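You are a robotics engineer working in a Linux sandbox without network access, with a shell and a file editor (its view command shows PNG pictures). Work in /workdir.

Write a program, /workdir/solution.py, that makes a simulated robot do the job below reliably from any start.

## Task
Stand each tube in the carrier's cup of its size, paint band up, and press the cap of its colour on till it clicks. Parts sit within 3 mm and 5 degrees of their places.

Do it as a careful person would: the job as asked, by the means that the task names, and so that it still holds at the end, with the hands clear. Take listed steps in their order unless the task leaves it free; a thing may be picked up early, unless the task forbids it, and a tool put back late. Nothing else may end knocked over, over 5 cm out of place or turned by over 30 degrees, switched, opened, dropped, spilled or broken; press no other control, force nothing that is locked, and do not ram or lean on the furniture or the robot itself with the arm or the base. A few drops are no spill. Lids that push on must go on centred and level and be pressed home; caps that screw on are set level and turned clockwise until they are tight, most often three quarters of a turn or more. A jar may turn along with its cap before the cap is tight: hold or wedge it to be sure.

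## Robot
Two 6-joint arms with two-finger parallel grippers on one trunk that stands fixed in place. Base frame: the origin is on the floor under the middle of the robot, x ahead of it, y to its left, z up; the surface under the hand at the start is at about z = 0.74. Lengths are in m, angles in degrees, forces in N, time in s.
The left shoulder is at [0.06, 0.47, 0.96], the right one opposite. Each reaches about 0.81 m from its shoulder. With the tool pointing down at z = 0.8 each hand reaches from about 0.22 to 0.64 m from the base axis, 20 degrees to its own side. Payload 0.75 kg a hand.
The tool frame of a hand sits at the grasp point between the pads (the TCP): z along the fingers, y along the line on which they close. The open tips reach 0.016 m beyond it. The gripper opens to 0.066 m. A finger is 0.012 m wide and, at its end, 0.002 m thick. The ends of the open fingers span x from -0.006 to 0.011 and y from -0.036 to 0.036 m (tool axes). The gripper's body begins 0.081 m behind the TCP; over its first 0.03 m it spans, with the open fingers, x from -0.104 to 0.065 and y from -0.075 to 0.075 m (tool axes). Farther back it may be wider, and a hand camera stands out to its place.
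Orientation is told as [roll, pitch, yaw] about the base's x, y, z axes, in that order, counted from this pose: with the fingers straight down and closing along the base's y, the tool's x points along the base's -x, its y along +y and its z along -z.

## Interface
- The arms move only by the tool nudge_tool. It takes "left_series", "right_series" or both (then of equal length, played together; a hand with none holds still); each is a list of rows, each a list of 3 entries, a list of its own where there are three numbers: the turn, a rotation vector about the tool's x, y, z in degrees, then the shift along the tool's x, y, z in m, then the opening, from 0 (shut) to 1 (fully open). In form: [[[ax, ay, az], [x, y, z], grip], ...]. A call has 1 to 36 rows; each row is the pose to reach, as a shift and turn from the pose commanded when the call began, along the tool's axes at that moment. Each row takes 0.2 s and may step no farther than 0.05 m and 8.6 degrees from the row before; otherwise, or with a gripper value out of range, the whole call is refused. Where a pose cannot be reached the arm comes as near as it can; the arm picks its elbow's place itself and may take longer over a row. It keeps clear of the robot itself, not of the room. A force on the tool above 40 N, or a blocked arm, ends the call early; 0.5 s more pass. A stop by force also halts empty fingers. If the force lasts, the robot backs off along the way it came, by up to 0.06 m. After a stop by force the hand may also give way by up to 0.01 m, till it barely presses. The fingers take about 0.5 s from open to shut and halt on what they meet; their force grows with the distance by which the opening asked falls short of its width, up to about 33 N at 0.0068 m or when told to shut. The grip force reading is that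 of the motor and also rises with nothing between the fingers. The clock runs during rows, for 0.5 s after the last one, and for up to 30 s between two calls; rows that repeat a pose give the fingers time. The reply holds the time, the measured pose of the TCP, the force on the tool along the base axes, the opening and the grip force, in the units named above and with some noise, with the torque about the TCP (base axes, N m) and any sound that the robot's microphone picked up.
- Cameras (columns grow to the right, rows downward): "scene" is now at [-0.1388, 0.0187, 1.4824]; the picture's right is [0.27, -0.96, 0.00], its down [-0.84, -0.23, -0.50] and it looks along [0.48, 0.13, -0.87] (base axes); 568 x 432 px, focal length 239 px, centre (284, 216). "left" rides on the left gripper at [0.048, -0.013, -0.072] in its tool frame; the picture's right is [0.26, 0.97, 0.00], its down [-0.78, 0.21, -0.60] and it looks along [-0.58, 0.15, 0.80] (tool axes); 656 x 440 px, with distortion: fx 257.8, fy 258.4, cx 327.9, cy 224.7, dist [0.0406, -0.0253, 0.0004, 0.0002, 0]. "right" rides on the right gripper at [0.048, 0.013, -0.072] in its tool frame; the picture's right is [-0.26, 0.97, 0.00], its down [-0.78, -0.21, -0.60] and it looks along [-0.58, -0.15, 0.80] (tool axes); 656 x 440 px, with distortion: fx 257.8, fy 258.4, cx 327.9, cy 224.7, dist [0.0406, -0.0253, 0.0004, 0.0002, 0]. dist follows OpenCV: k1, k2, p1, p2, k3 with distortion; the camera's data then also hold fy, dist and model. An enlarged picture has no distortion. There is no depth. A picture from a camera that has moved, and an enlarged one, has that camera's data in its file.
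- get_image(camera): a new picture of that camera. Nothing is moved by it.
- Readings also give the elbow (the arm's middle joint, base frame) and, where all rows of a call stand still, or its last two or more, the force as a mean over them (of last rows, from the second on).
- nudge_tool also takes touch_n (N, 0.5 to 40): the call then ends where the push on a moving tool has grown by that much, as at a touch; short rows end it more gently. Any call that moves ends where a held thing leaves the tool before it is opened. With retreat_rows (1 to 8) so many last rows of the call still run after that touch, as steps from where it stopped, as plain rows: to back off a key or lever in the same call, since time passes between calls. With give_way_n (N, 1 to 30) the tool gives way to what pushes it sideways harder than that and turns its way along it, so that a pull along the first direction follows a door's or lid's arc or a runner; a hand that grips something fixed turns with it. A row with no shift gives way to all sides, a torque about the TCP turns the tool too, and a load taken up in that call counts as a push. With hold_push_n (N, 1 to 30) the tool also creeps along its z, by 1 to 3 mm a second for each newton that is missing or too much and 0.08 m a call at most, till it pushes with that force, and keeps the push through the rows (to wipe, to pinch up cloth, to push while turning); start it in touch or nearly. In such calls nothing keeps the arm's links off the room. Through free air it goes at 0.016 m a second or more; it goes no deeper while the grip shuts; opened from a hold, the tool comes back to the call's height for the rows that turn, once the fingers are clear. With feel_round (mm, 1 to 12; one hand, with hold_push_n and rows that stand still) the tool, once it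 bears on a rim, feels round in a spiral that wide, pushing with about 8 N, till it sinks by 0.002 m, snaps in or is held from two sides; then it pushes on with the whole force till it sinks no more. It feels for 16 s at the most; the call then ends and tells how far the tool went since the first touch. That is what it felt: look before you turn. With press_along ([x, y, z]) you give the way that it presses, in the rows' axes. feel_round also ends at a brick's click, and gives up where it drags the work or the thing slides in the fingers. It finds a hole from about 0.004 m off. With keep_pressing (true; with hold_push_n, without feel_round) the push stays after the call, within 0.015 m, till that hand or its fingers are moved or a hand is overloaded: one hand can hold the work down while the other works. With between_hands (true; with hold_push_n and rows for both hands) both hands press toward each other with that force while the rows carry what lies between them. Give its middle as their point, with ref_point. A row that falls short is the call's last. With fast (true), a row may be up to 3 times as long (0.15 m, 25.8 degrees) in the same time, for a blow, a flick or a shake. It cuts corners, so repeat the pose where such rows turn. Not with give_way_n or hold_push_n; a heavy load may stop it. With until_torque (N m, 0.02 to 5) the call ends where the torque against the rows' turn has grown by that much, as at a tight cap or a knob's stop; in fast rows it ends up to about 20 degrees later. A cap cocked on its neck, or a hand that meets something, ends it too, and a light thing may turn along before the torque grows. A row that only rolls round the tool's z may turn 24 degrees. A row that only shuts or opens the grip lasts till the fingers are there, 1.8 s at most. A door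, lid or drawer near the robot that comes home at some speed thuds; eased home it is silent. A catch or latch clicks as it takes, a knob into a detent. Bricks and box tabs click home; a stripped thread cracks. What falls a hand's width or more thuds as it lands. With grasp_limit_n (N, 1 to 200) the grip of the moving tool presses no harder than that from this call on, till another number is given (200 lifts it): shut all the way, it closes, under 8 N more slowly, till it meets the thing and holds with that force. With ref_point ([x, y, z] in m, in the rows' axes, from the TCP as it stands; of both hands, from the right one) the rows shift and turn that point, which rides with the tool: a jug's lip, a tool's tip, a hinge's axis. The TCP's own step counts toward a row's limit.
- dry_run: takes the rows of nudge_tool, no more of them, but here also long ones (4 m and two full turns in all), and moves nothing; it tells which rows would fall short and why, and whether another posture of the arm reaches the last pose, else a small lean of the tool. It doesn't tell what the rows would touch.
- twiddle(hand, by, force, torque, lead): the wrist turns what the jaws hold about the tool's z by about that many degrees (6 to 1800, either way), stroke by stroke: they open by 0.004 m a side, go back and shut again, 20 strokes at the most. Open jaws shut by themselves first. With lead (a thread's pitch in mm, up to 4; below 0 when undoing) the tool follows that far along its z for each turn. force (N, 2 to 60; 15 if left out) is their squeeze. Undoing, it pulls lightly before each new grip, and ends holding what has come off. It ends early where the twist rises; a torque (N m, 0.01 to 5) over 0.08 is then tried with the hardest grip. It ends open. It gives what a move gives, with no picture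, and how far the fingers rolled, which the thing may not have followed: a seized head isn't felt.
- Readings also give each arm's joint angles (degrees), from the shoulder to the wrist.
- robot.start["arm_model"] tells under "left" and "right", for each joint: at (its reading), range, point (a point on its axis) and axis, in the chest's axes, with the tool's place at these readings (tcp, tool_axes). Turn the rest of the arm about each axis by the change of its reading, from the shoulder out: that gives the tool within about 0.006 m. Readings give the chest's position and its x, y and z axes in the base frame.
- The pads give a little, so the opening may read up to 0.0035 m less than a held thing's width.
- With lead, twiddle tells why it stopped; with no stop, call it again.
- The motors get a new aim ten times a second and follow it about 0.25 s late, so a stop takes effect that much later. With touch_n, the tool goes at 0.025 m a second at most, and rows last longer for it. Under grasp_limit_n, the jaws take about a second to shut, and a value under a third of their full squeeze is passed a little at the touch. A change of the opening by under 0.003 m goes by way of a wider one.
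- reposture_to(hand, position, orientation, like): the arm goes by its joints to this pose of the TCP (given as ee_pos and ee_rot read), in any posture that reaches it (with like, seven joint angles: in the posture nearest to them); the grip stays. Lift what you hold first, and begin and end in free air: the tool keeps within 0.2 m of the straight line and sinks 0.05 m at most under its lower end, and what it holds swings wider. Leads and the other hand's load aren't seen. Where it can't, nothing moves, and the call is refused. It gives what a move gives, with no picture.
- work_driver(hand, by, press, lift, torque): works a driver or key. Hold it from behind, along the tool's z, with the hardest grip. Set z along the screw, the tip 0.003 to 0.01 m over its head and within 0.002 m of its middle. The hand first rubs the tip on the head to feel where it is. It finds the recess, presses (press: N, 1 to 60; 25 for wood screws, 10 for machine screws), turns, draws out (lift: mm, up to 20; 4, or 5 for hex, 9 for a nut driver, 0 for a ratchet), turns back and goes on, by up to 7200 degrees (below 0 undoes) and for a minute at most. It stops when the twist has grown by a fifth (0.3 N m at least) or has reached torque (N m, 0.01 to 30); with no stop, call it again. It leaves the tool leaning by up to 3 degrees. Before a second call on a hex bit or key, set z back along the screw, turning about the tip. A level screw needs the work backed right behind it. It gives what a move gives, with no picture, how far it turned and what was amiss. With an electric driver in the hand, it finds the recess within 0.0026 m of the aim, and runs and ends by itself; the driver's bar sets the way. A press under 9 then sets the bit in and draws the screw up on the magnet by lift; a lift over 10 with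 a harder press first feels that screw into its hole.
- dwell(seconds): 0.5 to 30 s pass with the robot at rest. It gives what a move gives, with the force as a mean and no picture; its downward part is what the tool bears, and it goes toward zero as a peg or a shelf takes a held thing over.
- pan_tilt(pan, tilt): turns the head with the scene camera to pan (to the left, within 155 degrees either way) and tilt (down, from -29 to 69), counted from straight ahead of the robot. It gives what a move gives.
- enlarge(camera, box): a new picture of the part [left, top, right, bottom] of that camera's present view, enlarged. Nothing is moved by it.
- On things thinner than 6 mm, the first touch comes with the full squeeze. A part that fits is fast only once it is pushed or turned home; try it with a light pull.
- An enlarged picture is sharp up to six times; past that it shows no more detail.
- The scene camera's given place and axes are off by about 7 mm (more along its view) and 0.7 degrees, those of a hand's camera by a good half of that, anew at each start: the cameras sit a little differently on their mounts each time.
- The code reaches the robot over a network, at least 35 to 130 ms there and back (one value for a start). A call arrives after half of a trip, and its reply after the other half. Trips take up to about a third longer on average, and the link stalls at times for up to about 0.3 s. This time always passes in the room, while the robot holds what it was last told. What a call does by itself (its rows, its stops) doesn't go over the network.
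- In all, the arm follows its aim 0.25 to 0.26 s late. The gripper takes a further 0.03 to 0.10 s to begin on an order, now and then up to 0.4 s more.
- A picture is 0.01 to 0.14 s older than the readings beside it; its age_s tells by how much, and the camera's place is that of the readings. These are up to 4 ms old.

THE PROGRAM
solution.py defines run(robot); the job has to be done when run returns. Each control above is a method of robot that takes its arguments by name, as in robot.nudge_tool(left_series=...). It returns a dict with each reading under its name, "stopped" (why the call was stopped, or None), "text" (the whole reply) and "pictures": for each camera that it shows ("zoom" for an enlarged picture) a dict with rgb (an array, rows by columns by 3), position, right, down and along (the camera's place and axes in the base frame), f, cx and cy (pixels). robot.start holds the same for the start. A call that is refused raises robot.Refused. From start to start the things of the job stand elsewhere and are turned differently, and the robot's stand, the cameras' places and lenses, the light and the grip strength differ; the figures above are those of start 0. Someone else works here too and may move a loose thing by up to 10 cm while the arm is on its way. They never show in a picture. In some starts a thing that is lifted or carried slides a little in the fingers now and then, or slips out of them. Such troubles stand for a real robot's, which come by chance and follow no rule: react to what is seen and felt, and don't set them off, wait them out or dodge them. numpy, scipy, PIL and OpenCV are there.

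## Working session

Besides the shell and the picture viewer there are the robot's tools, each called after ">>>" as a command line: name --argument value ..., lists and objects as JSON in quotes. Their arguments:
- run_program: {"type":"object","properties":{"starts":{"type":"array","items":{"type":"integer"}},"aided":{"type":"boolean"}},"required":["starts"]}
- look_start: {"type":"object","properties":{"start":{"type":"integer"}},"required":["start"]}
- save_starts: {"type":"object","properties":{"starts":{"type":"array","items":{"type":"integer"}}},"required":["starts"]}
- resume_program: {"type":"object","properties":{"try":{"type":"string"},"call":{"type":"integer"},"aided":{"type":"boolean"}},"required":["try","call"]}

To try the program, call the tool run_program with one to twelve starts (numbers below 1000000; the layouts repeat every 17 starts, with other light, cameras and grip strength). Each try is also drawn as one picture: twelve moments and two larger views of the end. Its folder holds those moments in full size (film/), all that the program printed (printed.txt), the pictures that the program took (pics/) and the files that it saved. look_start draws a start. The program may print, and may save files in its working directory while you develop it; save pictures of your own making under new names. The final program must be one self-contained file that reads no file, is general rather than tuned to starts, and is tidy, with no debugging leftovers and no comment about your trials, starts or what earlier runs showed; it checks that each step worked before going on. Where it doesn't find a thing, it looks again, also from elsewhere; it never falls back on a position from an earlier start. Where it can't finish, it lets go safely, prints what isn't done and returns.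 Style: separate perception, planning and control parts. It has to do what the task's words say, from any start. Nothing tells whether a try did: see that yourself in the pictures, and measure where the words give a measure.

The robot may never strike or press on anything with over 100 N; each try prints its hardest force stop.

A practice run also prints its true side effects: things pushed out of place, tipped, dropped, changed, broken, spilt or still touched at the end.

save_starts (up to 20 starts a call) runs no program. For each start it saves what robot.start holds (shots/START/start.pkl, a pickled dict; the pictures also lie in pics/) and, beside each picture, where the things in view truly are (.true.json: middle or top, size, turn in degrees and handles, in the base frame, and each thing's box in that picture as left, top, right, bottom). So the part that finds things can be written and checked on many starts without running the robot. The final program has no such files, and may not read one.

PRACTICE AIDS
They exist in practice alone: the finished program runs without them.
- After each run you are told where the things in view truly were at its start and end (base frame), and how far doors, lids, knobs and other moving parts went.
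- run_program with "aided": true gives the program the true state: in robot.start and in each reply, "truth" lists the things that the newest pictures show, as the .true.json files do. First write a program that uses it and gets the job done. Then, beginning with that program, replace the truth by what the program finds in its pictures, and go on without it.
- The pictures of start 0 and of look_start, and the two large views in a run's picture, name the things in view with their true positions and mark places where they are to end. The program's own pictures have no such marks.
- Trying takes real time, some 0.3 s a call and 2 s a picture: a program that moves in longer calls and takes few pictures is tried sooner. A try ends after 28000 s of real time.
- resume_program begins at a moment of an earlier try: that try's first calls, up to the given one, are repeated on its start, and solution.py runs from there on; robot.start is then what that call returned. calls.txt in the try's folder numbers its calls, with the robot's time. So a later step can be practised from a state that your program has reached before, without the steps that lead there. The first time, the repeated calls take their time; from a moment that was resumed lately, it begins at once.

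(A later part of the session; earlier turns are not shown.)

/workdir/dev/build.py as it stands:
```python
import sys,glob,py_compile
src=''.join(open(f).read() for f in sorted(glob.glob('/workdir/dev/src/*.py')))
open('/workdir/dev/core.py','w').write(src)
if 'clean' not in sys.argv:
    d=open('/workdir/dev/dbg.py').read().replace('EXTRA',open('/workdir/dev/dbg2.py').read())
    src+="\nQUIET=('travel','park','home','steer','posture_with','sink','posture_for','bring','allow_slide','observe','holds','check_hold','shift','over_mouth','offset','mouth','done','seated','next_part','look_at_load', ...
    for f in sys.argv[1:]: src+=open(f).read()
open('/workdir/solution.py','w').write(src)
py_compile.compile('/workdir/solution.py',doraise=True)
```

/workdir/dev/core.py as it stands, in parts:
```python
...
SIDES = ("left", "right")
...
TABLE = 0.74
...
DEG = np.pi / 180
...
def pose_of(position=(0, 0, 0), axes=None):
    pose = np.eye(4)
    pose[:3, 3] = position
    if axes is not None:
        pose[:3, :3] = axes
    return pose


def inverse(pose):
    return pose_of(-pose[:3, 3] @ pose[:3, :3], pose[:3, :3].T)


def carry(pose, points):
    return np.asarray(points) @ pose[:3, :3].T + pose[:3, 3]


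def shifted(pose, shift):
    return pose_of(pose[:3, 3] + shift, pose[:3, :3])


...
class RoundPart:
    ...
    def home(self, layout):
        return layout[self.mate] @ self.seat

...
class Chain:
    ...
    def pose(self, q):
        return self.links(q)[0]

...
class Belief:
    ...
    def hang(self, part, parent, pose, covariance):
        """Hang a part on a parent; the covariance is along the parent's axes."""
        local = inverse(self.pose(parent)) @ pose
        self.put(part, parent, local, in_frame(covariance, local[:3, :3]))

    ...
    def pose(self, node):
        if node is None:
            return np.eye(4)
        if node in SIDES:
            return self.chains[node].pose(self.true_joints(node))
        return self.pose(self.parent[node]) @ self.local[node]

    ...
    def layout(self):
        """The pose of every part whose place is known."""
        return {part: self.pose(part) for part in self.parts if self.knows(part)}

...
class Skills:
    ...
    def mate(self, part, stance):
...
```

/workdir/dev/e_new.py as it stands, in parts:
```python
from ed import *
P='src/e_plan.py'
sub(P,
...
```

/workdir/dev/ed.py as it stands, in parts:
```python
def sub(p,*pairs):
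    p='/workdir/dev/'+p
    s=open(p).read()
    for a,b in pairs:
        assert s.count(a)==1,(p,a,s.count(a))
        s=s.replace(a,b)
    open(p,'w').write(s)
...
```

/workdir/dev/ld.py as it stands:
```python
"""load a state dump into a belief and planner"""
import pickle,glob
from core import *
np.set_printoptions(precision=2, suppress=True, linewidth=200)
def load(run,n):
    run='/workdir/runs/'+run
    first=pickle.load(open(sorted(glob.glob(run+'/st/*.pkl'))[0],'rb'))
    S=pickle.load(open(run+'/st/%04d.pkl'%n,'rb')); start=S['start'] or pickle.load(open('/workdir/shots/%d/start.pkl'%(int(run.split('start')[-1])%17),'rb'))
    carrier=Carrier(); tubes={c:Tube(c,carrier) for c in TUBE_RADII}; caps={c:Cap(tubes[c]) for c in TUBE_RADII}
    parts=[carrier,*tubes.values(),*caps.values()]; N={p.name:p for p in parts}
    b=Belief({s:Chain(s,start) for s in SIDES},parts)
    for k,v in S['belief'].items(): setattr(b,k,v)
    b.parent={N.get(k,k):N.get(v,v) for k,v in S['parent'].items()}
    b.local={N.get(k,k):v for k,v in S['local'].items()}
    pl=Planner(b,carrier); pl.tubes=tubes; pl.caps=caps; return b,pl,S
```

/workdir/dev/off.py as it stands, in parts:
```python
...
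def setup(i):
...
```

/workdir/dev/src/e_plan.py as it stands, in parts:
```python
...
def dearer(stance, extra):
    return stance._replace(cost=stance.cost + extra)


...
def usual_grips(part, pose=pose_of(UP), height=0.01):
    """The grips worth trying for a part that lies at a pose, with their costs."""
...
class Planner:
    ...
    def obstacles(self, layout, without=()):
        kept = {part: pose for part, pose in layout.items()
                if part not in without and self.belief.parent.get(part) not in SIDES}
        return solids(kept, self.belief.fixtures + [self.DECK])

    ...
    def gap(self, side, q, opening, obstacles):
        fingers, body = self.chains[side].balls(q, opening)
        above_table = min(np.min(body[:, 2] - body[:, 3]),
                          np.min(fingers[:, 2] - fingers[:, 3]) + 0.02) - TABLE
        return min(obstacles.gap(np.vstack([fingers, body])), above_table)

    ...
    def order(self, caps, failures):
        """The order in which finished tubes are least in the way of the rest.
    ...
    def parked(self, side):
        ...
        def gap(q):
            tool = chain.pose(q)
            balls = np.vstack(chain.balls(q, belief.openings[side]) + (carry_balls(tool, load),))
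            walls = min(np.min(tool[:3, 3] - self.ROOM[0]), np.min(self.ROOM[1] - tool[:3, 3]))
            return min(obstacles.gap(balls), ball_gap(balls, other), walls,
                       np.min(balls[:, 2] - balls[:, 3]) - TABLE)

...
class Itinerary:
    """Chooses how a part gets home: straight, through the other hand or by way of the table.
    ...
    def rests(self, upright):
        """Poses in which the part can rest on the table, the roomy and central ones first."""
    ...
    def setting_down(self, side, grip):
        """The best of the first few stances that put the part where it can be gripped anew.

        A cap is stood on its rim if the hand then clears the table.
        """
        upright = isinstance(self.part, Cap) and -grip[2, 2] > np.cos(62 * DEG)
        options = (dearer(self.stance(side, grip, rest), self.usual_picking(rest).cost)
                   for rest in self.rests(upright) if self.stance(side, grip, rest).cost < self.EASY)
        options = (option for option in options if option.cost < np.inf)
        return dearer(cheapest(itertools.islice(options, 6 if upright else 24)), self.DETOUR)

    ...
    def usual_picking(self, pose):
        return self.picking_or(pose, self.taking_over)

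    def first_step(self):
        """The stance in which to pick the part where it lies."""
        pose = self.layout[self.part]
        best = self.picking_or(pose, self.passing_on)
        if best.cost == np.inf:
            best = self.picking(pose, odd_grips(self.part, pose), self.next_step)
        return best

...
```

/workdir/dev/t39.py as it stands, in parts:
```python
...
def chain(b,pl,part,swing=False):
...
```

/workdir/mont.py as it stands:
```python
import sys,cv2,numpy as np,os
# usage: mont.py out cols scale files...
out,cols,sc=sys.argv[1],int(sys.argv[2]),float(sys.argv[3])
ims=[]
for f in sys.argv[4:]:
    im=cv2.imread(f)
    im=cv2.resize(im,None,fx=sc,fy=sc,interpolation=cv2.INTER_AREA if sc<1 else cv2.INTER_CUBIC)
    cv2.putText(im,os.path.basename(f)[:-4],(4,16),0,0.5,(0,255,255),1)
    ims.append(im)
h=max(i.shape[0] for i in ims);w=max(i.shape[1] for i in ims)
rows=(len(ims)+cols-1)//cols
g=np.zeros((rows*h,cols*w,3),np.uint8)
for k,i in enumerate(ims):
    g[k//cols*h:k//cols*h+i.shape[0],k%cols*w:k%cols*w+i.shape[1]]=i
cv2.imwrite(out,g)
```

```bash
cd /workdir/dev; export OMP_NUM_THREADS=1 OPENBLAS_NUM_THREADS=1; (python3 t14.py 0 1 2 3 4 5 6 7 8 > new_a.txt &  python3 t14.py 9 10 11 12 13 14 15 16 > new_b.txt; wait); cat new_a.txt new_b.txt; python3 build.py; awk 'length>100' core.py
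```

```text
0 True 10s gt:L72(0.7)[0.1 71] gc:R30(0.1)[0.0 52] bt:L72(0.6)[0.0 148] bc:L15(0.9)[0.0 52] rt:L72(1.0)[0.1 148] rc:R40(1.4)[0.8 52] yt:L90(2.8)[0.6 148] yc:L40(1.1)[0.3 52]
1 True 6s gt:L72(0.9)[0.4 71] gc:L48(2.9)[0.4 52] bt:L72(0.7)[0.1 148] bc:R48(1.7)[0.8 52] rt:L72(1.1)[0.1 148] rc:R40(0.8)[0.1 52] yt:L80(2.0)[0.0 148] yc:R30(0.3)[0.0 52]
2 True 9s yt:L80(5.6)[2.9 71] yc:R55(8.3)[5.4 52] rt:L72(1.7)[0.4 148] rc:R48(1.5)[0.6 52] bt:L72(0.7)[0.1 148] bc:R40(0.7)[0.0 52] gt:L72(0.5)[0.1 148] gc:R30(0.3)[0.0 52]
3 True 6s yt:L80(8.0)>H80{16}[0.8 72] yc:R48(2.8)[2.0 52] rt:L72(1.8)[0.5 148] rc:R40(1.1)[0.4 52] bt:L72(0.7)[0.1 148] bc:R30(0.4)[0.1 52] gt:L72(0.5)[0.1 148] gc:R30(0.3)[0.0 52]
4 True 10s gt:L72(8.3)>H72{10}[2.9 71] gc:R55(4.7)[1.9 52] bt:L72(5.8)>H72{10}[0.4 148] bc:R40(0.9)[0.2 52] rt:L72(5.6)>H72{11}[0.2 148] rc:R30(0.3)[0.0 52] yt:L72(6.1)>H72{11}[0.2 148] yc:R30(0.0)[0.0 52]
5 True 7s gt:L65(3.1)[2.0 72] gc:R40(1.4)[0.7 52] bt:L72(1.1)[0.5 148] bc:L40(0.8)[0.1 52] rt:L72(1.3)[0.4 148] rc:R40(0.9)[0.2 52] yt:L90(2.7)[0.5 148] yc:R40(1.0)[0.3 52]
6 True 10s bt:L72(1.0)[0.4 72] bc:R30(0.6)[0.3 52] rt:L72(1.8)[0.5 148] rc:R40(1.0)[0.4 52] yt:L80(2.2)[0.1 148] yc:R40(1.1)[0.5 52] gt:L72(4.9)[4.5 148] gc:R40(0.9)[0.4 52]
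7 True 7s yt:L80(3.2)[1.4 71] yc:R48(1.7)[0.5 52] rt:L72(1.6)[0.3 148] rc:R40(0.8)[0.1 52] bt:L72(0.7)[0.1 148] bc:R30(0.2)[0.0 52] gt:L72(0.5)[0.1 148] gc:R30(0.3)[0.0 52]
8 True 6s yt:L80(8.0)>H80{16}[0.8 71] yc:R48(3.1)[1.9 52] rt:L72(2.7)[1.4 148] rc:R48(1.7)[0.5 52] bt:L72(1.1)[0.5 148] bc:L30(0.7)[0.7 52] gt:L72(0.5)[0.1 148] gc:L30(0.3)[0.0 52]
9 True 6s yt:L80(2.1)[0.0 72] yc:R48(2.5)[1.2 52] rt:L72(1.8)[0.5 148] rc:R40(0.7)[0.1 52] bt:L72(1.4)[0.8 148] bc:R30(0.3)[0.0 52] gt:L72(3.5)[3.1 148] gc:R30(0.3)[0.0 52]
10 True 16s yt:L80(2.5)[0.0 71] yc:R30(6.0)>T(0.40 0.06)L40(0.8)[0.1 52] bt:L72(0.7)[0.1 148] bc:R48(4.0)[2.9 52] rt:L72(1.6)[0.3 148] rc:R30(6.2)>T(0.40 0.06)L40(1.1)[0.4 52] gt:L72(0.8)[0.4 148] gc:R40(0.8)[0.1 52]
11 True 6s yt:L80(9.4)>H80{16}[2.3 72] yc:R55(5.3)[2.0 52] rt:L72(6.7)>H72{11}[0.5 148] rc:R48(1.3)[0.4 52] bt:L72(5.5)>H72{10}[0.2 148] bc:R30(0.4)[0.1 52] gt:L72(5.4)>H72{10}[0.2 148] gc:R30(0.3)[0.0 52]
12 True 9s rt:L72(1.4)[0.1 72] rc:R30(0.3)[0.0 52] yt:L80(4.7)[1.4 148] yc:R30(0.3)[0.0 52] bt:L72(0.7)[0.1 148] bc:R30(1.5)[1.2 52] gt:L72(0.4)[0.0 148] gc:R48(4.1)[3.4 52]
13 True 6s gt:L72(2.1)[1.6 72] gc:R48(2.5)[1.3 52] bt:L72(0.8)[0.2 148] bc:R40(1.1)[0.4 52] rt:L72(1.1)[0.1 148] rc:R30(0.5)[0.2 52] yt:L80(2.0)[0.0 148] yc:R30(0.3)[0.0 52]
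14 True 8s yt:L72(6.5)>H72{11}[0.2 71] yc:R30(0.3)[0.0 52] rt:L65(4.2)[2.0 148] rc:R30(0.4)[0.2 52] bt:L72(1.2)[0.6 148] bc:R30(0.5)[0.2 52] gt:L72(0.6)[0.1 148] gc:R30(0.5)[0.2 52]
15 True 19s yt:L80(2.0)[0.1 72] yc:R30(6.0)>T(0.40 0.06)L40(0.8)[0.1 52] bt:L72(0.7)[0.1 148] bc:L40(0.8)[0.1 52] rt:L72(1.7)[0.3 148] rc:R30(6.4)>T(0.40 0.06)L40(1.1)[0.4 52] gt:L72(0.8)[0.5 148] gc:R30(0.4)[0.1 52]
16 True 7s yt:L72(6.7)>H72{11}[0.4 71] yc:R40(1.0)[0.4 52] rt:L80(7.0)>H72{15}[0.4 148] rc:R40(0.7)[0.1 52] bt:L72(5.6)>H72{10}[0.3 148] bc:R30(0.5)[0.2 52] gt:L72(0.8)[0.3 148] gc:R30(0.4)[0.1 52]
                   for rest in self.rests(upright) if self.stance(side, grip, rest).cost < self.EASY)
```

```bash
cd /workdir/dev; python3 - <<'EOF'
from ed import *
sub('src/e_plan.py',('''        options = (dearer(self.stance(side, grip, rest), self.usual_picking(rest).cost)
                   for rest in self.rests(upright) if self.stance(side, grip, rest).cost < self.EASY)
''','''        stances = ((self.stance(side, grip, rest), rest) for rest in self.rests(upright))
        options = (dearer(stance, self.usual_picking(rest).cost)
                   for stance, rest in stances if stance.cost < self.EASY)
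'''))
EOF
python3 build.py; awk 'length>100' core.py; python3 -m pyflakes core.py 2>&1 | head
```

```text
python3.13: No module named pyflakes
```

>>> run_program --starts '[87,86,89,104]' --aided true

```text
start 87: the program ran to its end; ended at 724 s after 761 calls; force stops 0; side effects: none; picture: runs/033_start87/film.png
truly, at the start (base frame, m): tube carrier middle [0.548, 0.013, 0.763], turned -176.0 degrees; yellow banded tube middle [0.34, 0.342, 0.766], turned -90.0 degrees; red banded tube middle [0.34, 0.214, 0.77], turned -90.0 degrees; blue banded tube middle [0.34, 0.406, 0.773], turned -90.0 degrees; green banded tube middle [0.34, 0.278, 0.777], turned -90.0 degrees; end cap middle [0.345, -0.178, 0.75], turned 99.0 degrees; end cap middle [0.342, -0.117, 0.75], turned -44.0 degrees; end cap middle [0.29, -0.419, 0.75], turned 140.0 degrees; end cap middle [0.363, -0.292, 0.75], turned 124.0 degrees
truly, at the end (base frame, m): tube carrier middle [0.548, 0.013, 0.763], turned -176.0 degrees; yellow banded tube middle [0.653, 0.015, 0.813], turned 48.0 degrees; red banded tube middle [0.588, 0.01, 0.813], turned -148.0 degrees; blue banded tube middle [0.518, 0.005, 0.813], turned -136.0 degrees; green banded tube middle [0.443, -0.001, 0.813], turned -137.0 degrees; end cap middle [0.653, 0.015, 0.871], turned -87.0 degrees; end cap middle [0.588, 0.01, 0.871], turned -50.0 degrees; end cap middle [0.518, 0.005, 0.871], turned -65.0 degrees; end cap middle [0.443, -0.001, 0.871], turned -11.0 degrees
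All tubes stand and all caps clicked.

start 86: the program ran to its end; ended at 609 s after 720 calls; force stops 0; side effects: none; picture: runs/033_start86/film.png
truly, at the start (base frame, m): tube carrier middle [0.524, 0.045, 0.763], turned 9.0 degrees; yellow banded tube middle [0.49, 0.392, 0.766], turned -90.0 degrees; red banded tube middle [0.49, 0.264, 0.77], turned -90.0 degrees; blue banded tube middle [0.49, 0.456, 0.773], turned -90.0 degrees; green banded tube middle [0.49, 0.328, 0.777], turned -90.0 degrees; end cap middle [0.513, -0.096, 0.75], turned -36.0 degrees; end cap middle [0.433, -0.069, 0.75], turned -14.0 degrees; end cap middle [0.423, -0.214, 0.75], turned 63.0 degrees; end cap middle [0.39, -0.149, 0.75], turned -85.0 degrees
truly, at the end (base frame, m): tube carrier middle [0.525, 0.045, 0.763], turned 9.0 degrees; yellow banded tube middle [0.42, 0.034, 0.813], turned 32.0 degrees; red banded tube middle [0.484, 0.045, 0.813], turned -131.0 degrees; blue banded tube middle [0.553, 0.055, 0.813], turned -130.0 degrees; green banded tube middle [0.627, 0.067, 0.813], turned -136.0 degrees; end cap middle [0.42, 0.034, 0.871], turned -47.0 degrees; end cap middle [0.484, 0.045, 0.871], turned -15.0 degrees; end cap middle [0.553, 0.055, 0.871], turned 72.0 degrees; end cap middle [0.627, 0.067, 0.871], turned -66.0 degrees
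All tubes stand and all caps clicked.

start 89: the program ran to its end; ended at 735 s after 837 calls; force stops 0; side effects: none; picture: runs/033_start89/film.png
truly, at the start (base frame, m): tube carrier middle [0.634, -0.173, 0.763], turned 30.0 degrees; yellow banded tube middle [0.44, 0.292, 0.766], turned -90.0 degrees; red banded tube middle [0.44, 0.164, 0.77], turned -90.0 degrees; blue banded tube middle [0.44, 0.356, 0.773], turned -90.0 degrees; green banded tube middle [0.44, 0.228, 0.777], turned -90.0 degrees; end cap middle [0.685, -0.387, 0.75], turned -52.0 degrees; end cap middle [0.305, -0.207, 0.75], turned 16.0 degrees; end cap middle [0.503, -0.446, 0.75], turned 113.0 degrees; end cap middle [0.366, -0.061, 0.75], turned -9.0 degrees
truly, at the end (base frame, m): tube carrier middle [0.634, -0.172, 0.763], turned 30.0 degrees; yellow banded tube middle [0.539, -0.219, 0.813], turned -38.0 degrees; red banded tube middle [0.596, -0.187, 0.813], turned 139.0 degrees; blue banded tube middle [0.657, -0.152, 0.813], turned 165.0 degrees; green banded tube middle [0.722, -0.115, 0.813], turned 130.0 degrees; end cap middle [0.539, -0.219, 0.871], turned -30.0 degrees; end cap middle [0.596, -0.187, 0.871], turned -153.0 degrees; end cap middle [0.657, -0.152, 0.871], turned -96.0 degrees; end cap middle [0.722, -0.115, 0.871], turned -28.0 degrees
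All tubes stand and all caps clicked.

start 104: the program ran to its end; ended at 810 s after 884 calls; force stops 0; side effects: none; picture: runs/033_start104/film.png
truly, at the start (base frame, m): tube carrier middle [0.548, 0.013, 0.763], turned -176.0 degrees; yellow banded tube middle [0.34, 0.342, 0.766], turned -90.0 degrees; red banded tube middle [0.34, 0.214, 0.77], turned -90.0 degrees; blue banded tube middle [0.34, 0.406, 0.773], turned -90.0 degrees; green banded tube middle [0.34, 0.278, 0.777], turned -90.0 degrees; end cap middle [0.345, -0.178, 0.75], turned 99.0 degrees; end cap middle [0.342, -0.117, 0.75], turned -44.0 degrees; end cap middle [0.29, -0.419, 0.75], turned 140.0 degrees; end cap middle [0.363, -0.292, 0.75], turned 124.0 degrees
truly, at the end (base frame, m): tube carrier middle [0.548, 0.013, 0.763], turned -176.0 degrees; blue banded tube middle [0.519, 0.005, 0.813], turned -136.0 degrees; green banded tube middle [0.443, -0.001, 0.813], turned -135.0 degrees; end cap middle [0.653, 0.015, 0.871], turned -66.0 degrees; end cap middle [0.588, 0.01, 0.871], turned -51.0 degrees; end cap middle [0.205, -0.47, 0.75], turned 138.0 degrees; end cap middle [0.443, -0.001, 0.871], turned -1.0 degrees
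Setback: the blue cap isn't seen where it was
Setback: there is no way to take the blue cap to its place
Not done: blue cap
```

```bash
cd /workdir/dev; R=/workdir/runs/033_start104; grep -n "MOVED\|note \|inspect\|fetch" $R/out.txt | cut -c1-150 | tail -30; ls $R/st | tail -20; ls $R/film; cat $R/printed.txt | tail; for s in 87 86 89; do grep -c "note " /workdir/runs/033_start$s/out.txt; done
```

```text
81:104 [111s cpu 22] fetch yellow tube
137:174 [172s cpu 24] fetch yellow cap
157:228 [247s cpu 38] fetch yellow cap
217:304 [334s cpu 40] fetch red tube
276:380 [404s cpu 43] fetch red cap
335:457 [466s cpu 45] fetch blue tube
394:532 [524s cpu 48] fetch blue cap
398:   ## MOVED 556 blue cap [0.29, -0.419, 0.75] -> [0.255, -0.44, 0.751] 139.0 0
400:   ## MOVED 557 blue cap [0.255, -0.44, 0.751] -> [0.205, -0.47, 0.75] 138.0 0
406:559 [544s cpu 49] note blue cap the blue cap isn't seen where it was
435:609 [587s cpu 58] fetch blue cap
436:609 [587s cpu 58] inspect blue cap
441:614 [591s cpu 58] note blue cap there is no way to take the blue cap to its place
477:679 [640s cpu 68] fetch green tube
535:746 [695s cpu 71] fetch green cap
0129.pkl
0174.pkl
0204.pkl
0228.pkl
0252.pkl
0304.pkl
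0329.pkl
0380.pkl
0407.pkl
0457.pkl
0481.pkl
0532.pkl
0559.pkl
0609.pkl
0614.pkl
0679.pkl
0698.pkl
0746.pkl
0771.pkl
0816.pkl
00_0s.png
01_45s.png
02_79s.png
03_127s.png
04_199s.png
05_280s.png
06_428s.png
07_537s.png
08_581s.png
09_655s.png
10_757s.png
11_810s.png
Setback: the blue cap isn't seen where it was
Setback: there is no way to take the blue cap to its place
Not done: blue cap
0
0
0
```

View /workdir/runs/033_start104/film.png

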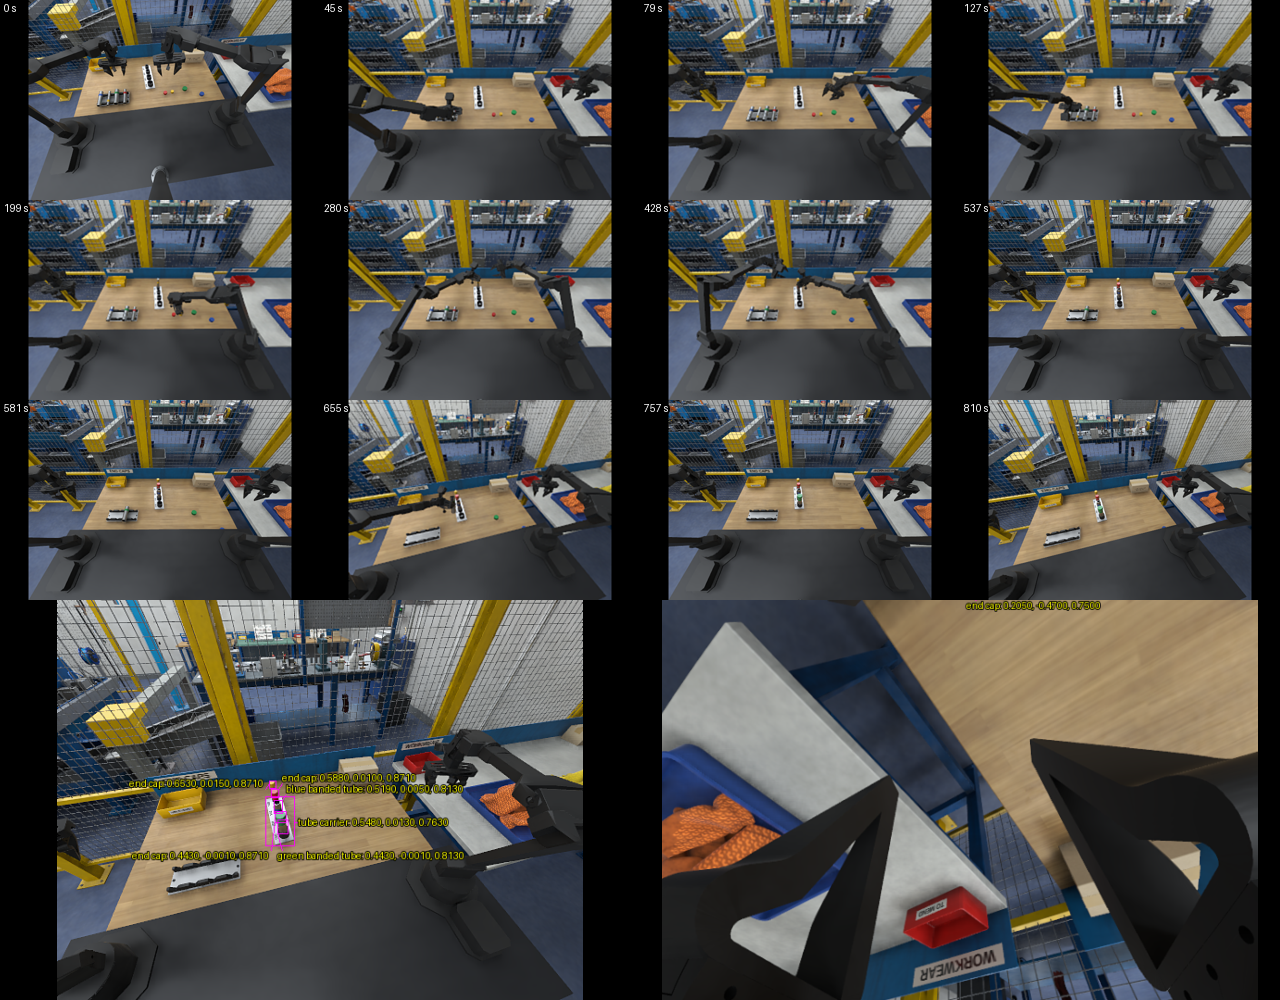

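```bash
cd /workdir/dev; R=/workdir/runs/033_start104; sed -n 394,478p $R/out.txt | cut -c1-170; ls $R/pics | grep -v json | awk -F_ '$1>=550 && $1<=680' | tr '\n' ' '
```

```text
532 [524s cpu 48] fetch blue cap
532 [525s cpu 48] pick blue cap 
538 [529s cpu 48] grasp blue cap  
     555 right blue cap found n 64 share 0.81 sur 0.8 innov [-0.3   0.76 -0.37] err [3.2  0.32 0.56] tilt 0/0.0
   ## MOVED 556 blue cap [0.29, -0.419, 0.75] -> [0.255, -0.44, 0.751] 139.0 0
      step 556 miss [-0.16  0.52 -0.07] turn [0.22 0.15 0.33] F [-1.2, 0.3, 2.5]
   ## MOVED 557 blue cap [0.255, -0.44, 0.751] -> [0.205, -0.47, 0.75] 138.0 0
      poor 558 right blue cap seen 1.00 share 0.00 surprise 0.0
      poor 558 right blue cap seen 0.84 share 0.03 surprise 4.7
     558 right blue cap missing WIDE n 61 share 0.03 sur 4.7 innov [-32.08 -10.98  13.06] err [88.2  51.32  0.56] tilt 0/0.0
   search blue cap True [ 205.84 -470.89  750.33] err [ 0.84 -0.89  0.33] tilt 0/0.1
     559 right blue cap found n 48 share 1.00 sur 0.3 innov [0.26 0.35 0.25] err [ 1.12 -0.6   0.35] tilt 0/0.1
559 [544s cpu 49] note blue cap the blue cap isn't seen where it was
559 [544s cpu 49] take_stock
559 [544s cpu 49] back_off left
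559 [544s cpu 49] back_off right
559 [544s cpu 49] survey
     570 scene carrier found n 361 share 0.97 sur 0.9 innov [-1.52  0.06  1.85] err [ 2.31  2.56 -0.17] tilt 0/0.3
     571 scene yellow tube found n 33 share 0.82 sur 1.1 innov [-0.1   0.56  0.08] err [ 2.65  2.71 -0.86] tilt 0/0.4
     571 scene red tube found n 69 share 0.78 sur 0.6 innov [ 0.16 -0.11 -0.37] err [ 2.03  2.42 -0.72] tilt 0/0.3
     570 scene blue tube found n 199 share 0.82 sur 2.3 innov [-0.45 -0.18 -0.55] err [ 1.55  2.29 -0.31] tilt 0/0.7
     572 scene green tube found n 284 share 0.88 sur 0.7 innov [ 0.7   0.12 -1.04] err [ 1.03  2.27 -1.25] tilt 90/90.0
     571 scene yellow cap found n 58 share 0.95 sur 0.5 innov [-0.08 -0.03  0.26] err [ 2.71  3.12 -1.18] tilt 0/0.5
     571 scene red cap found n 66 share 0.64 sur 0.2 innov [-0.05 -0.05  0.07] err [ 2.39  2.57 -0.68] tilt 0/0.3
      poor 573 scene blue cap seen 1.00 share 0.34 surprise 1.3
      poor 573 scene blue cap seen 1.00 share 0.36 surprise 0.3
     573 scene blue cap missing WIDE n 73 share 0.36 sur 0.3 innov [1.09 1.81 0.52] err [ 1.12 -0.6   0.35] tilt 0/0.1
   search blue cap False  
     577 scene green cap found n 81 share 0.98 sur 0.5 innov [-0.03  0.05 -0.18] err [2.34 1.38 0.27] tilt 0/0.1
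   search blue cap False  
   search blue cap False  
592 [569s cpu 53] overlook left 
   search blue cap False  
597 [573s cpu 54] overlook left 
   search blue cap False  
600 [577s cpu 54] overlook left 
   search blue cap False  
604 [580s cpu 55] overlook left 
   search blue cap True [827.41 596.55 757.84] err [ 622.41 1066.55    7.84] tilt 0/90.1
     609 left blue cap found n 27 share 0.70 sur 0.7 innov [-0.73  0.07 -0.49] err [ 622.08 1066.59    7.81] tilt 0/90.1
609 [587s cpu 58] advance blue cap
609 [587s cpu 58] fetch blue cap
609 [587s cpu 58] inspect blue cap
609 [587s cpu 58] overlook left 
      poor 614 left blue cap seen 1.00 share 0.30 surprise 3.4
      poor 614 left blue cap seen 1.00 share 0.30 surprise 1.7
     614 left blue cap missing WIDE n 73 share 0.30 sur 1.7 innov [  1.76 -13.36  14.65] err [ 622.08 1066.59    7.81] tilt 0/90.1
614 [591s cpu 58] note blue cap there is no way to take the blue cap to its place
614 [591s cpu 58] take_stock
614 [591s cpu 58] back_off left
614 [591s cpu 58] back_off right
614 [591s cpu 58] survey
     621 scene carrier found n 361 share 0.97 sur 0.9 innov [-1.23  0.01  1.49] err [ 2.3   2.55 -0.17] tilt 0/0.3
     622 scene yellow tube found n 33 share 0.88 sur 0.7 innov [ 0.24  0.22 -0.31] err [ 2.74  2.83 -0.78] tilt 0/0.3
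     622 scene red tube found n 70 share 0.79 sur 0.5 innov [ 0.14 -0.07 -0.23] err [ 2.08  2.4  -0.67] tilt 0/0.3
     621 scene blue tube found n 199 share 0.86 sur 0.9 innov [-0.16 -0.02 -0.14] err [ 1.48  2.27 -0.33] tilt 0/0.8
     623 scene green tube found n 284 share 0.88 sur 0.6 innov [ 0.68  0.16 -0.89] err [ 1.05  2.23 -1.27] tilt 90/90.0
     622 scene yellow cap found n 58 share 0.93 sur 0.3 innov [-0.06 -0.01  0.1 ] err [ 2.75  3.13 -1.17] tilt 0/0.4
     622 scene red cap found n 66 share 0.65 sur 0.1 innov [-0.03 -0.02  0.01] err [ 2.38  2.56 -0.64] tilt 0/0.3
      poor 624 scene blue cap seen 1.00 share 0.19 surprise 3.4
      poor 624 scene blue cap seen 1.00 share 0.22 surprise 2.5
     624 scene blue cap missing WIDE n 73 share 0.22 sur 2.5 innov [20.19 12.32  5.39] err [ 622.07 1066.59    7.81] tilt 0/90.1
   search blue cap False  
     628 scene green cap found n 81 share 0.99 sur 0.2 innov [ 0.09  0.   -0.04] err [2.36 1.36 0.28] tilt 0/0.1
   search blue cap False  
   search blue cap False  
643 [611s cpu 62] overlook left 
   search blue cap False  
648 [615s cpu 63] overlook left 
   search blue cap False  
651 [618s cpu 63] overlook left 
   search blue cap False  
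655 [621s cpu 64] overlook left 
   search blue cap False  
660 [625s cpu 65] overlook right 
   search blue cap False  
667 [630s cpu 65] overlook right 
   search blue cap False  
670 [632s cpu 65] overlook right 
   search blue cap False  
674 [635s cpu 66] overlook right 
   search blue cap False  
679 [640s cpu 68] advance green tube
679 [640s cpu 68] fetch green tube
679 [640s cpu 68] pick green tube 
550_zoom.png 557_left.png 558_zoom.png 559_zoom.png 562_left.png 563_zoom.png 564_zoom.png 569_left.png 570_zoom.png 571_zoom.png 576_left.png 577_zoom.png 601_right.png 604_right.png 605_right.png 616_scene.png 617_zoom.png 618_zoom.png 619_zoom.png 620_zoom.png 621_zoom.png 622_zoom.png 623_zoom.png 624_zoom.png 627_scene.png 628_zoom.png 629_zoom.png 630_zoom.png 631_zoom.png 634_scene.png 635_zoom.png 636_zoom.png 637_zoom.png 638_zoom.png 639_zoom.png 644_left.png 647_left.png 651_left.png 656_left.png 661_left.png 668_scene.png 669_zoom.png 670_zoom.png 671_zoom.png 672_zoom.png 673_zoom.png 674_zoom.png 675_zoom.png 676_zoom.png 679_scene.png 680_zoom.png 
```

```bash
cd /workdir/dev; cat mont.py; R=/workdir/runs/033_start104; ls $R/ov | awk -F_ '$1>=550 && $1<=680' | tr '\n' ' '; python3 mont.py 033_start104 604 605 o573 o609 616 620
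```

```text
import sys,glob
from PIL import Image,ImageDraw
run=sys.argv[1]; ns=sys.argv[2:]
M=Image.new('RGB',(3*560,((len(ns)+2)//3)*390))
for i,n in enumerate(ns):
    f=glob.glob('/workdir/runs/%s/%s'%(run,'pics/%03d_*.png'%int(n) if n[0]!='o' else 'ov/%03d_*.jpg'%int(n[1:])))[0]
    im=Image.open(f).convert('RGB'); im=im.resize((560,int(560*im.height/im.width)),Image.LANCZOS); ImageDraw.Draw(im).text((4,4),f.split('/')[-1],fill=(255,255,0)); M.paste(im,(i%3*560,i//3*390))
M.save('/workdir/dev/m.png')
555_right.jpg 558_right.jpg 559_right.jpg 570_scene.jpg 571_scene.jpg 572_scene.jpg 573_scene.jpg 577_scene.jpg 609_left.jpg 614_left.jpg 621_scene.jpg 622_scene.jpg 623_scene.jpg 624_scene.jpg 628_scene.jpg 
```

View /workdir/dev/m.png

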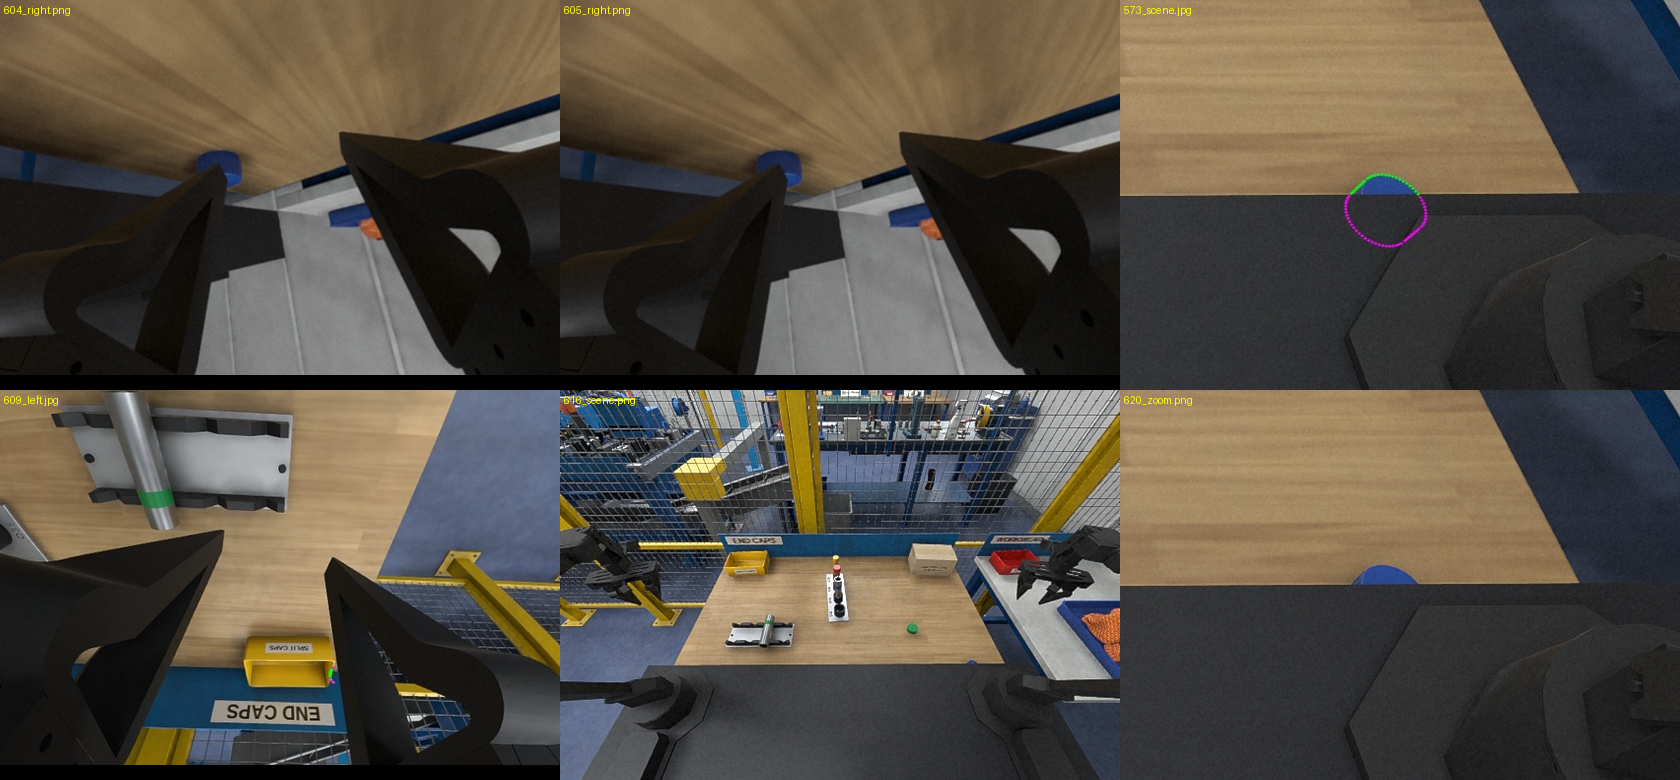

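```bash
cd /workdir/dev; export OMP_NUM_THREADS=1 OPENBLAS_NUM_THREADS=1; cat > t42.py <<'EOF'
from ld import *
from t39 import chain
b,pl,S=load('033_start104',559); cap=pl.caps['blue']; print(b.pose(cap)[:3,3]*1000)
print(b.chains['right'].low/DEG,b.chains['right'].high/DEG)
it=Itinerary(pl,cap); st=it.first_step(); print(st.cost,st.side,st.q/DEG if st.q is not None else None)
# map of reachability for an upright cap near the deck
for x in (0.19,0.2,0.21,0.22,0.23,0.25,0.27):
    row=''
    for y in np.arange(-0.6,0.01,0.04):
        P=pose_of((x,y,TABLE+cap.half)); c=min(it.stance(s,g,P).cost for s in SIDES for e,g in usual_grips(cap,P))
        row+='%5.1f'%c
    print(x,row,flush=True)
EOF
python3 t42.py; R=/workdir/runs/033_start104; ls $R/pics | grep -v json | awk -F_ '$1>=690 && $1<=740' | tr '\n' ' '
```

```text
[ 206.12 -470.6   750.35]
[-175. -104.    2. -175. -105. -175.] [175.  70. 178. 175. 126. 175.]
5.9389120371776905 right [  -9.56   26.71  136.58 -172.07  -56.51    3.71]
0.19   inf  inf  inf  inf  inf  inf  inf  inf  inf  inf  inf  inf  inf  inf  inf  inf
0.2   2.1  2.9  4.6  inf  5.4  3.6  2.7  2.1  2.0  2.1  2.1  2.1  2.1  2.1  2.1  2.1
0.21   0.8  1.1  2.6  4.0  3.0  1.9  1.1  0.7  0.6  0.6  0.6  0.6  0.6  0.6  0.6  0.6
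0.22   0.3  0.4  1.1  2.0  1.6  0.7  0.3  0.3  0.3  0.3  0.3  0.3  0.3  0.3  0.2  0.2
0.23   0.2  0.3  0.4  1.0  0.7  0.3  0.3  0.2  0.2  0.2  0.2  0.2  0.2  0.2  0.2  0.2
0.25   0.2  0.2  0.2  0.3  0.3  0.3  0.3  0.2  0.2  0.2  0.2  0.2  0.2  0.2  0.2  0.2
0.27   0.2  0.2  0.2  0.2  0.2  0.2  0.2  0.1  0.0  0.0  0.1  0.1  0.1  0.1  0.1  0.1
690_zoom.png 691_zoom.png 696_left.png 699_left.png 703_left.png 708_left.png 715_right.png 719_right.png 723_right.png 728_right.png 735_left.png 738_left.png 
```

```bash
cd /workdir/dev; python3 mont.py 033_start104 715 719 723 728 696 708
```

```text
(no output)
```

View /workdir/dev/m.png

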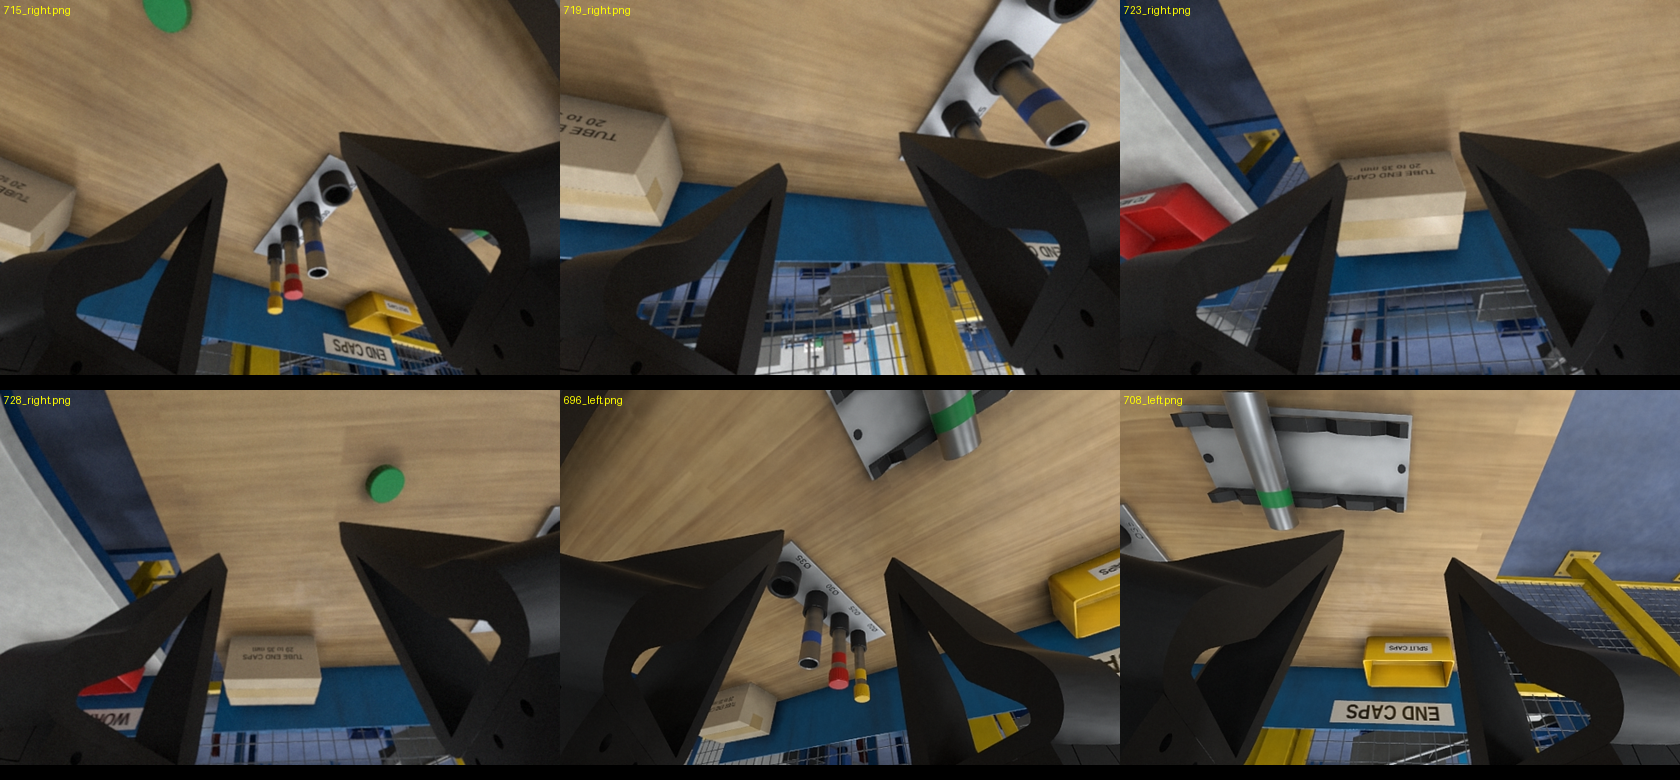

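```bash
cd /workdir/dev; export OMP_NUM_THREADS=1 OPENBLAS_NUM_THREADS=1; cat > t43.py <<'EOF'
"""caps moved by up to 10 cm at their turn"""
from t39 import *
bad=n=0
for i in map(int,sys.argv[1:]):
    b,pl=setup(i); order=pl.order(list(pl.caps.values()),Counter()); r=np.random.default_rng(i); C=b.pose(pl.carrier)
    for cap in order:
        b.hang(cap.mate,cap.mate.mate,cap.mate.home(b.layout()),np.eye(6)); was=b.pose(cap); obst=pl.obstacles(b.layout(),(cap,))
        for a in np.arange(0,360,60)+r.uniform(0,60):
            P=shifted(was,r.uniform(.06,.1)*np.array([np.cos(a*DEG),np.sin(a*DEG),0])); Bc=carry(inverse(C),P[:3,3]); gap=obst.gap(np.r_[P[:3,3],cap.radius][None])
            if gap<0.005 or (abs(Bc[0])<.1445+cap.radius and abs(Bc[1]+.006)<.041+cap.radius): continue
            b.hang(cap,None,P,np.eye(6))
            for s in SIDES: b.joints[s]=pl.parked(s)
            ok,how=chain(b,pl,cap); n+=1; bad+=not ok
            if not ok or any(float(x)>11 for x in __import__('re').findall(r'\((\d+\.\d)\)',how)): print('ok  ' if ok else 'FAIL',i,cap.name,P[:2,3],'gap %.0f'%(gap*1000),how,flush=True)
        b.hang(cap,cap.mate,cap.home(b.layout()),np.eye(6))
    print('..',i,bad,'bad of',n,flush=True)
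EOF
(timeout 570 python3 t43.py 0 1 2 3 4 5 6 7 8 > t43a.txt & timeout 570 python3 t43.py 16 15 14 13 12 11 10 9 > t43b.txt; wait); cat t43a.txt t43b.txt; grep -h MOVED /workdir/runs/*/out.txt | cut -c1-120 | head -40
```

```text
.. 0 0 bad of 19
.. 1 0 bad of 39
.. 2 0 bad of 63
.. 3 0 bad of 85
FAIL 4 yellow cap [ 0.78 -0.39] gap 237 NOPICK
.. 4 1 bad of 109
.. 5 1 bad of 131
.. 6 1 bad of 154
.. 7 1 bad of 175
.. 8 1 bad of 199
.. 16 0 bad of 23
.. 15 0 bad of 46
.. 14 0 bad of 67
FAIL 13 yellow cap [ 0.69 -0.05] gap 46 NOPICK
.. 13 1 bad of 89
.. 12 1 bad of 110
.. 11 1 bad of 134
ok   10 yellow cap [ 0.57 -0.04] gap 14 R-48/10(11.4)>T(0.34 -0.00 l0)L-40/11(0.8)[0.1]
FAIL 10 red cap [ 0.66 -0.05] gap 86 NOPICK
.. 10 2 bad of 157
FAIL 9 yellow cap [ 0.74 -0.19] gap 232 NOPICK
.. 9 3 bad of 181
   ## MOVED 197 red cap [0.383, -0.328, 0.75] -> [0.376, -0.276, 0.75] 144.0 0
   ## MOVED 236 yellow cap [0.362, 0.083, 0.75] -> [0.402, 0.068, 0.751] 52.0 0
   ## MOVED 283 yellow cap [0.424, -0.153, 0.75] -> [0.396, -0.181, 0.751] 98.0 0
   ## MOVED 284 yellow cap [0.396, -0.181, 0.751] -> [0.358, -0.22, 0.75] 92.0 0
   ## MOVED 447 blue cap [0.503, -0.446, 0.75] -> [0.51, -0.46, 0.753] 114.0 8
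   ## MOVED 204 yellow cap [0.453, -0.182, 0.75] -> [0.457, -0.204, 0.75] -90.0 0
   ## MOVED 294 blue tube [0.654, 0.117, 0.755] -> [0.697, 0.063, 0.755] -51.0 90
   ## MOVED 821 yellow cap [0.362, -0.048, 0.753] -> [0.33, -0.012, 0.753] 42.0 90
   ## MOVED 822 yellow cap [0.33, -0.012, 0.753] -> [0.3, 0.028, 0.753] 45.0 90
   ## MOVED 731 green cap [0.424, -0.139, 0.75] -> [0.44, -0.155, 0.751] -105.0 1
   ## MOVED 732 green cap [0.44, -0.155, 0.751] -> [0.495, -0.207, 0.75] -115.0 0
   ## MOVED 268 green cap [0.558, -0.261, 0.75] -> [0.55, -0.28, 0.751] -18.0 0
   ## MOVED 269 green cap [0.55, -0.28, 0.751] -> [0.527, -0.329, 0.75] -25.0 0
   ## MOVED 634 yellow cap [0.453, -0.182, 0.75] -> [0.467, -0.154, 0.75] -70.0 0
   ## MOVED 635 yellow cap [0.467, -0.154, 0.75] -> [0.477, -0.132, 0.75] -70.0 0
   ## MOVED 357 blue cap [0.275, -0.197, 0.75] -> [0.327, -0.211, 0.751] 74.0 0
   ## MOVED 358 blue cap [0.327, -0.211, 0.751] -> [0.361, -0.221, 0.75] 75.0 0
   ## MOVED 179 yellow cap [0.57, -0.153, 0.75] -> [0.477, -0.147, 0.75] -159.0 0
   ## MOVED 556 blue cap [0.29, -0.419, 0.75] -> [0.255, -0.44, 0.751] 139.0 0
   ## MOVED 557 blue cap [0.255, -0.44, 0.751] -> [0.205, -0.47, 0.75] 138.0 0
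```

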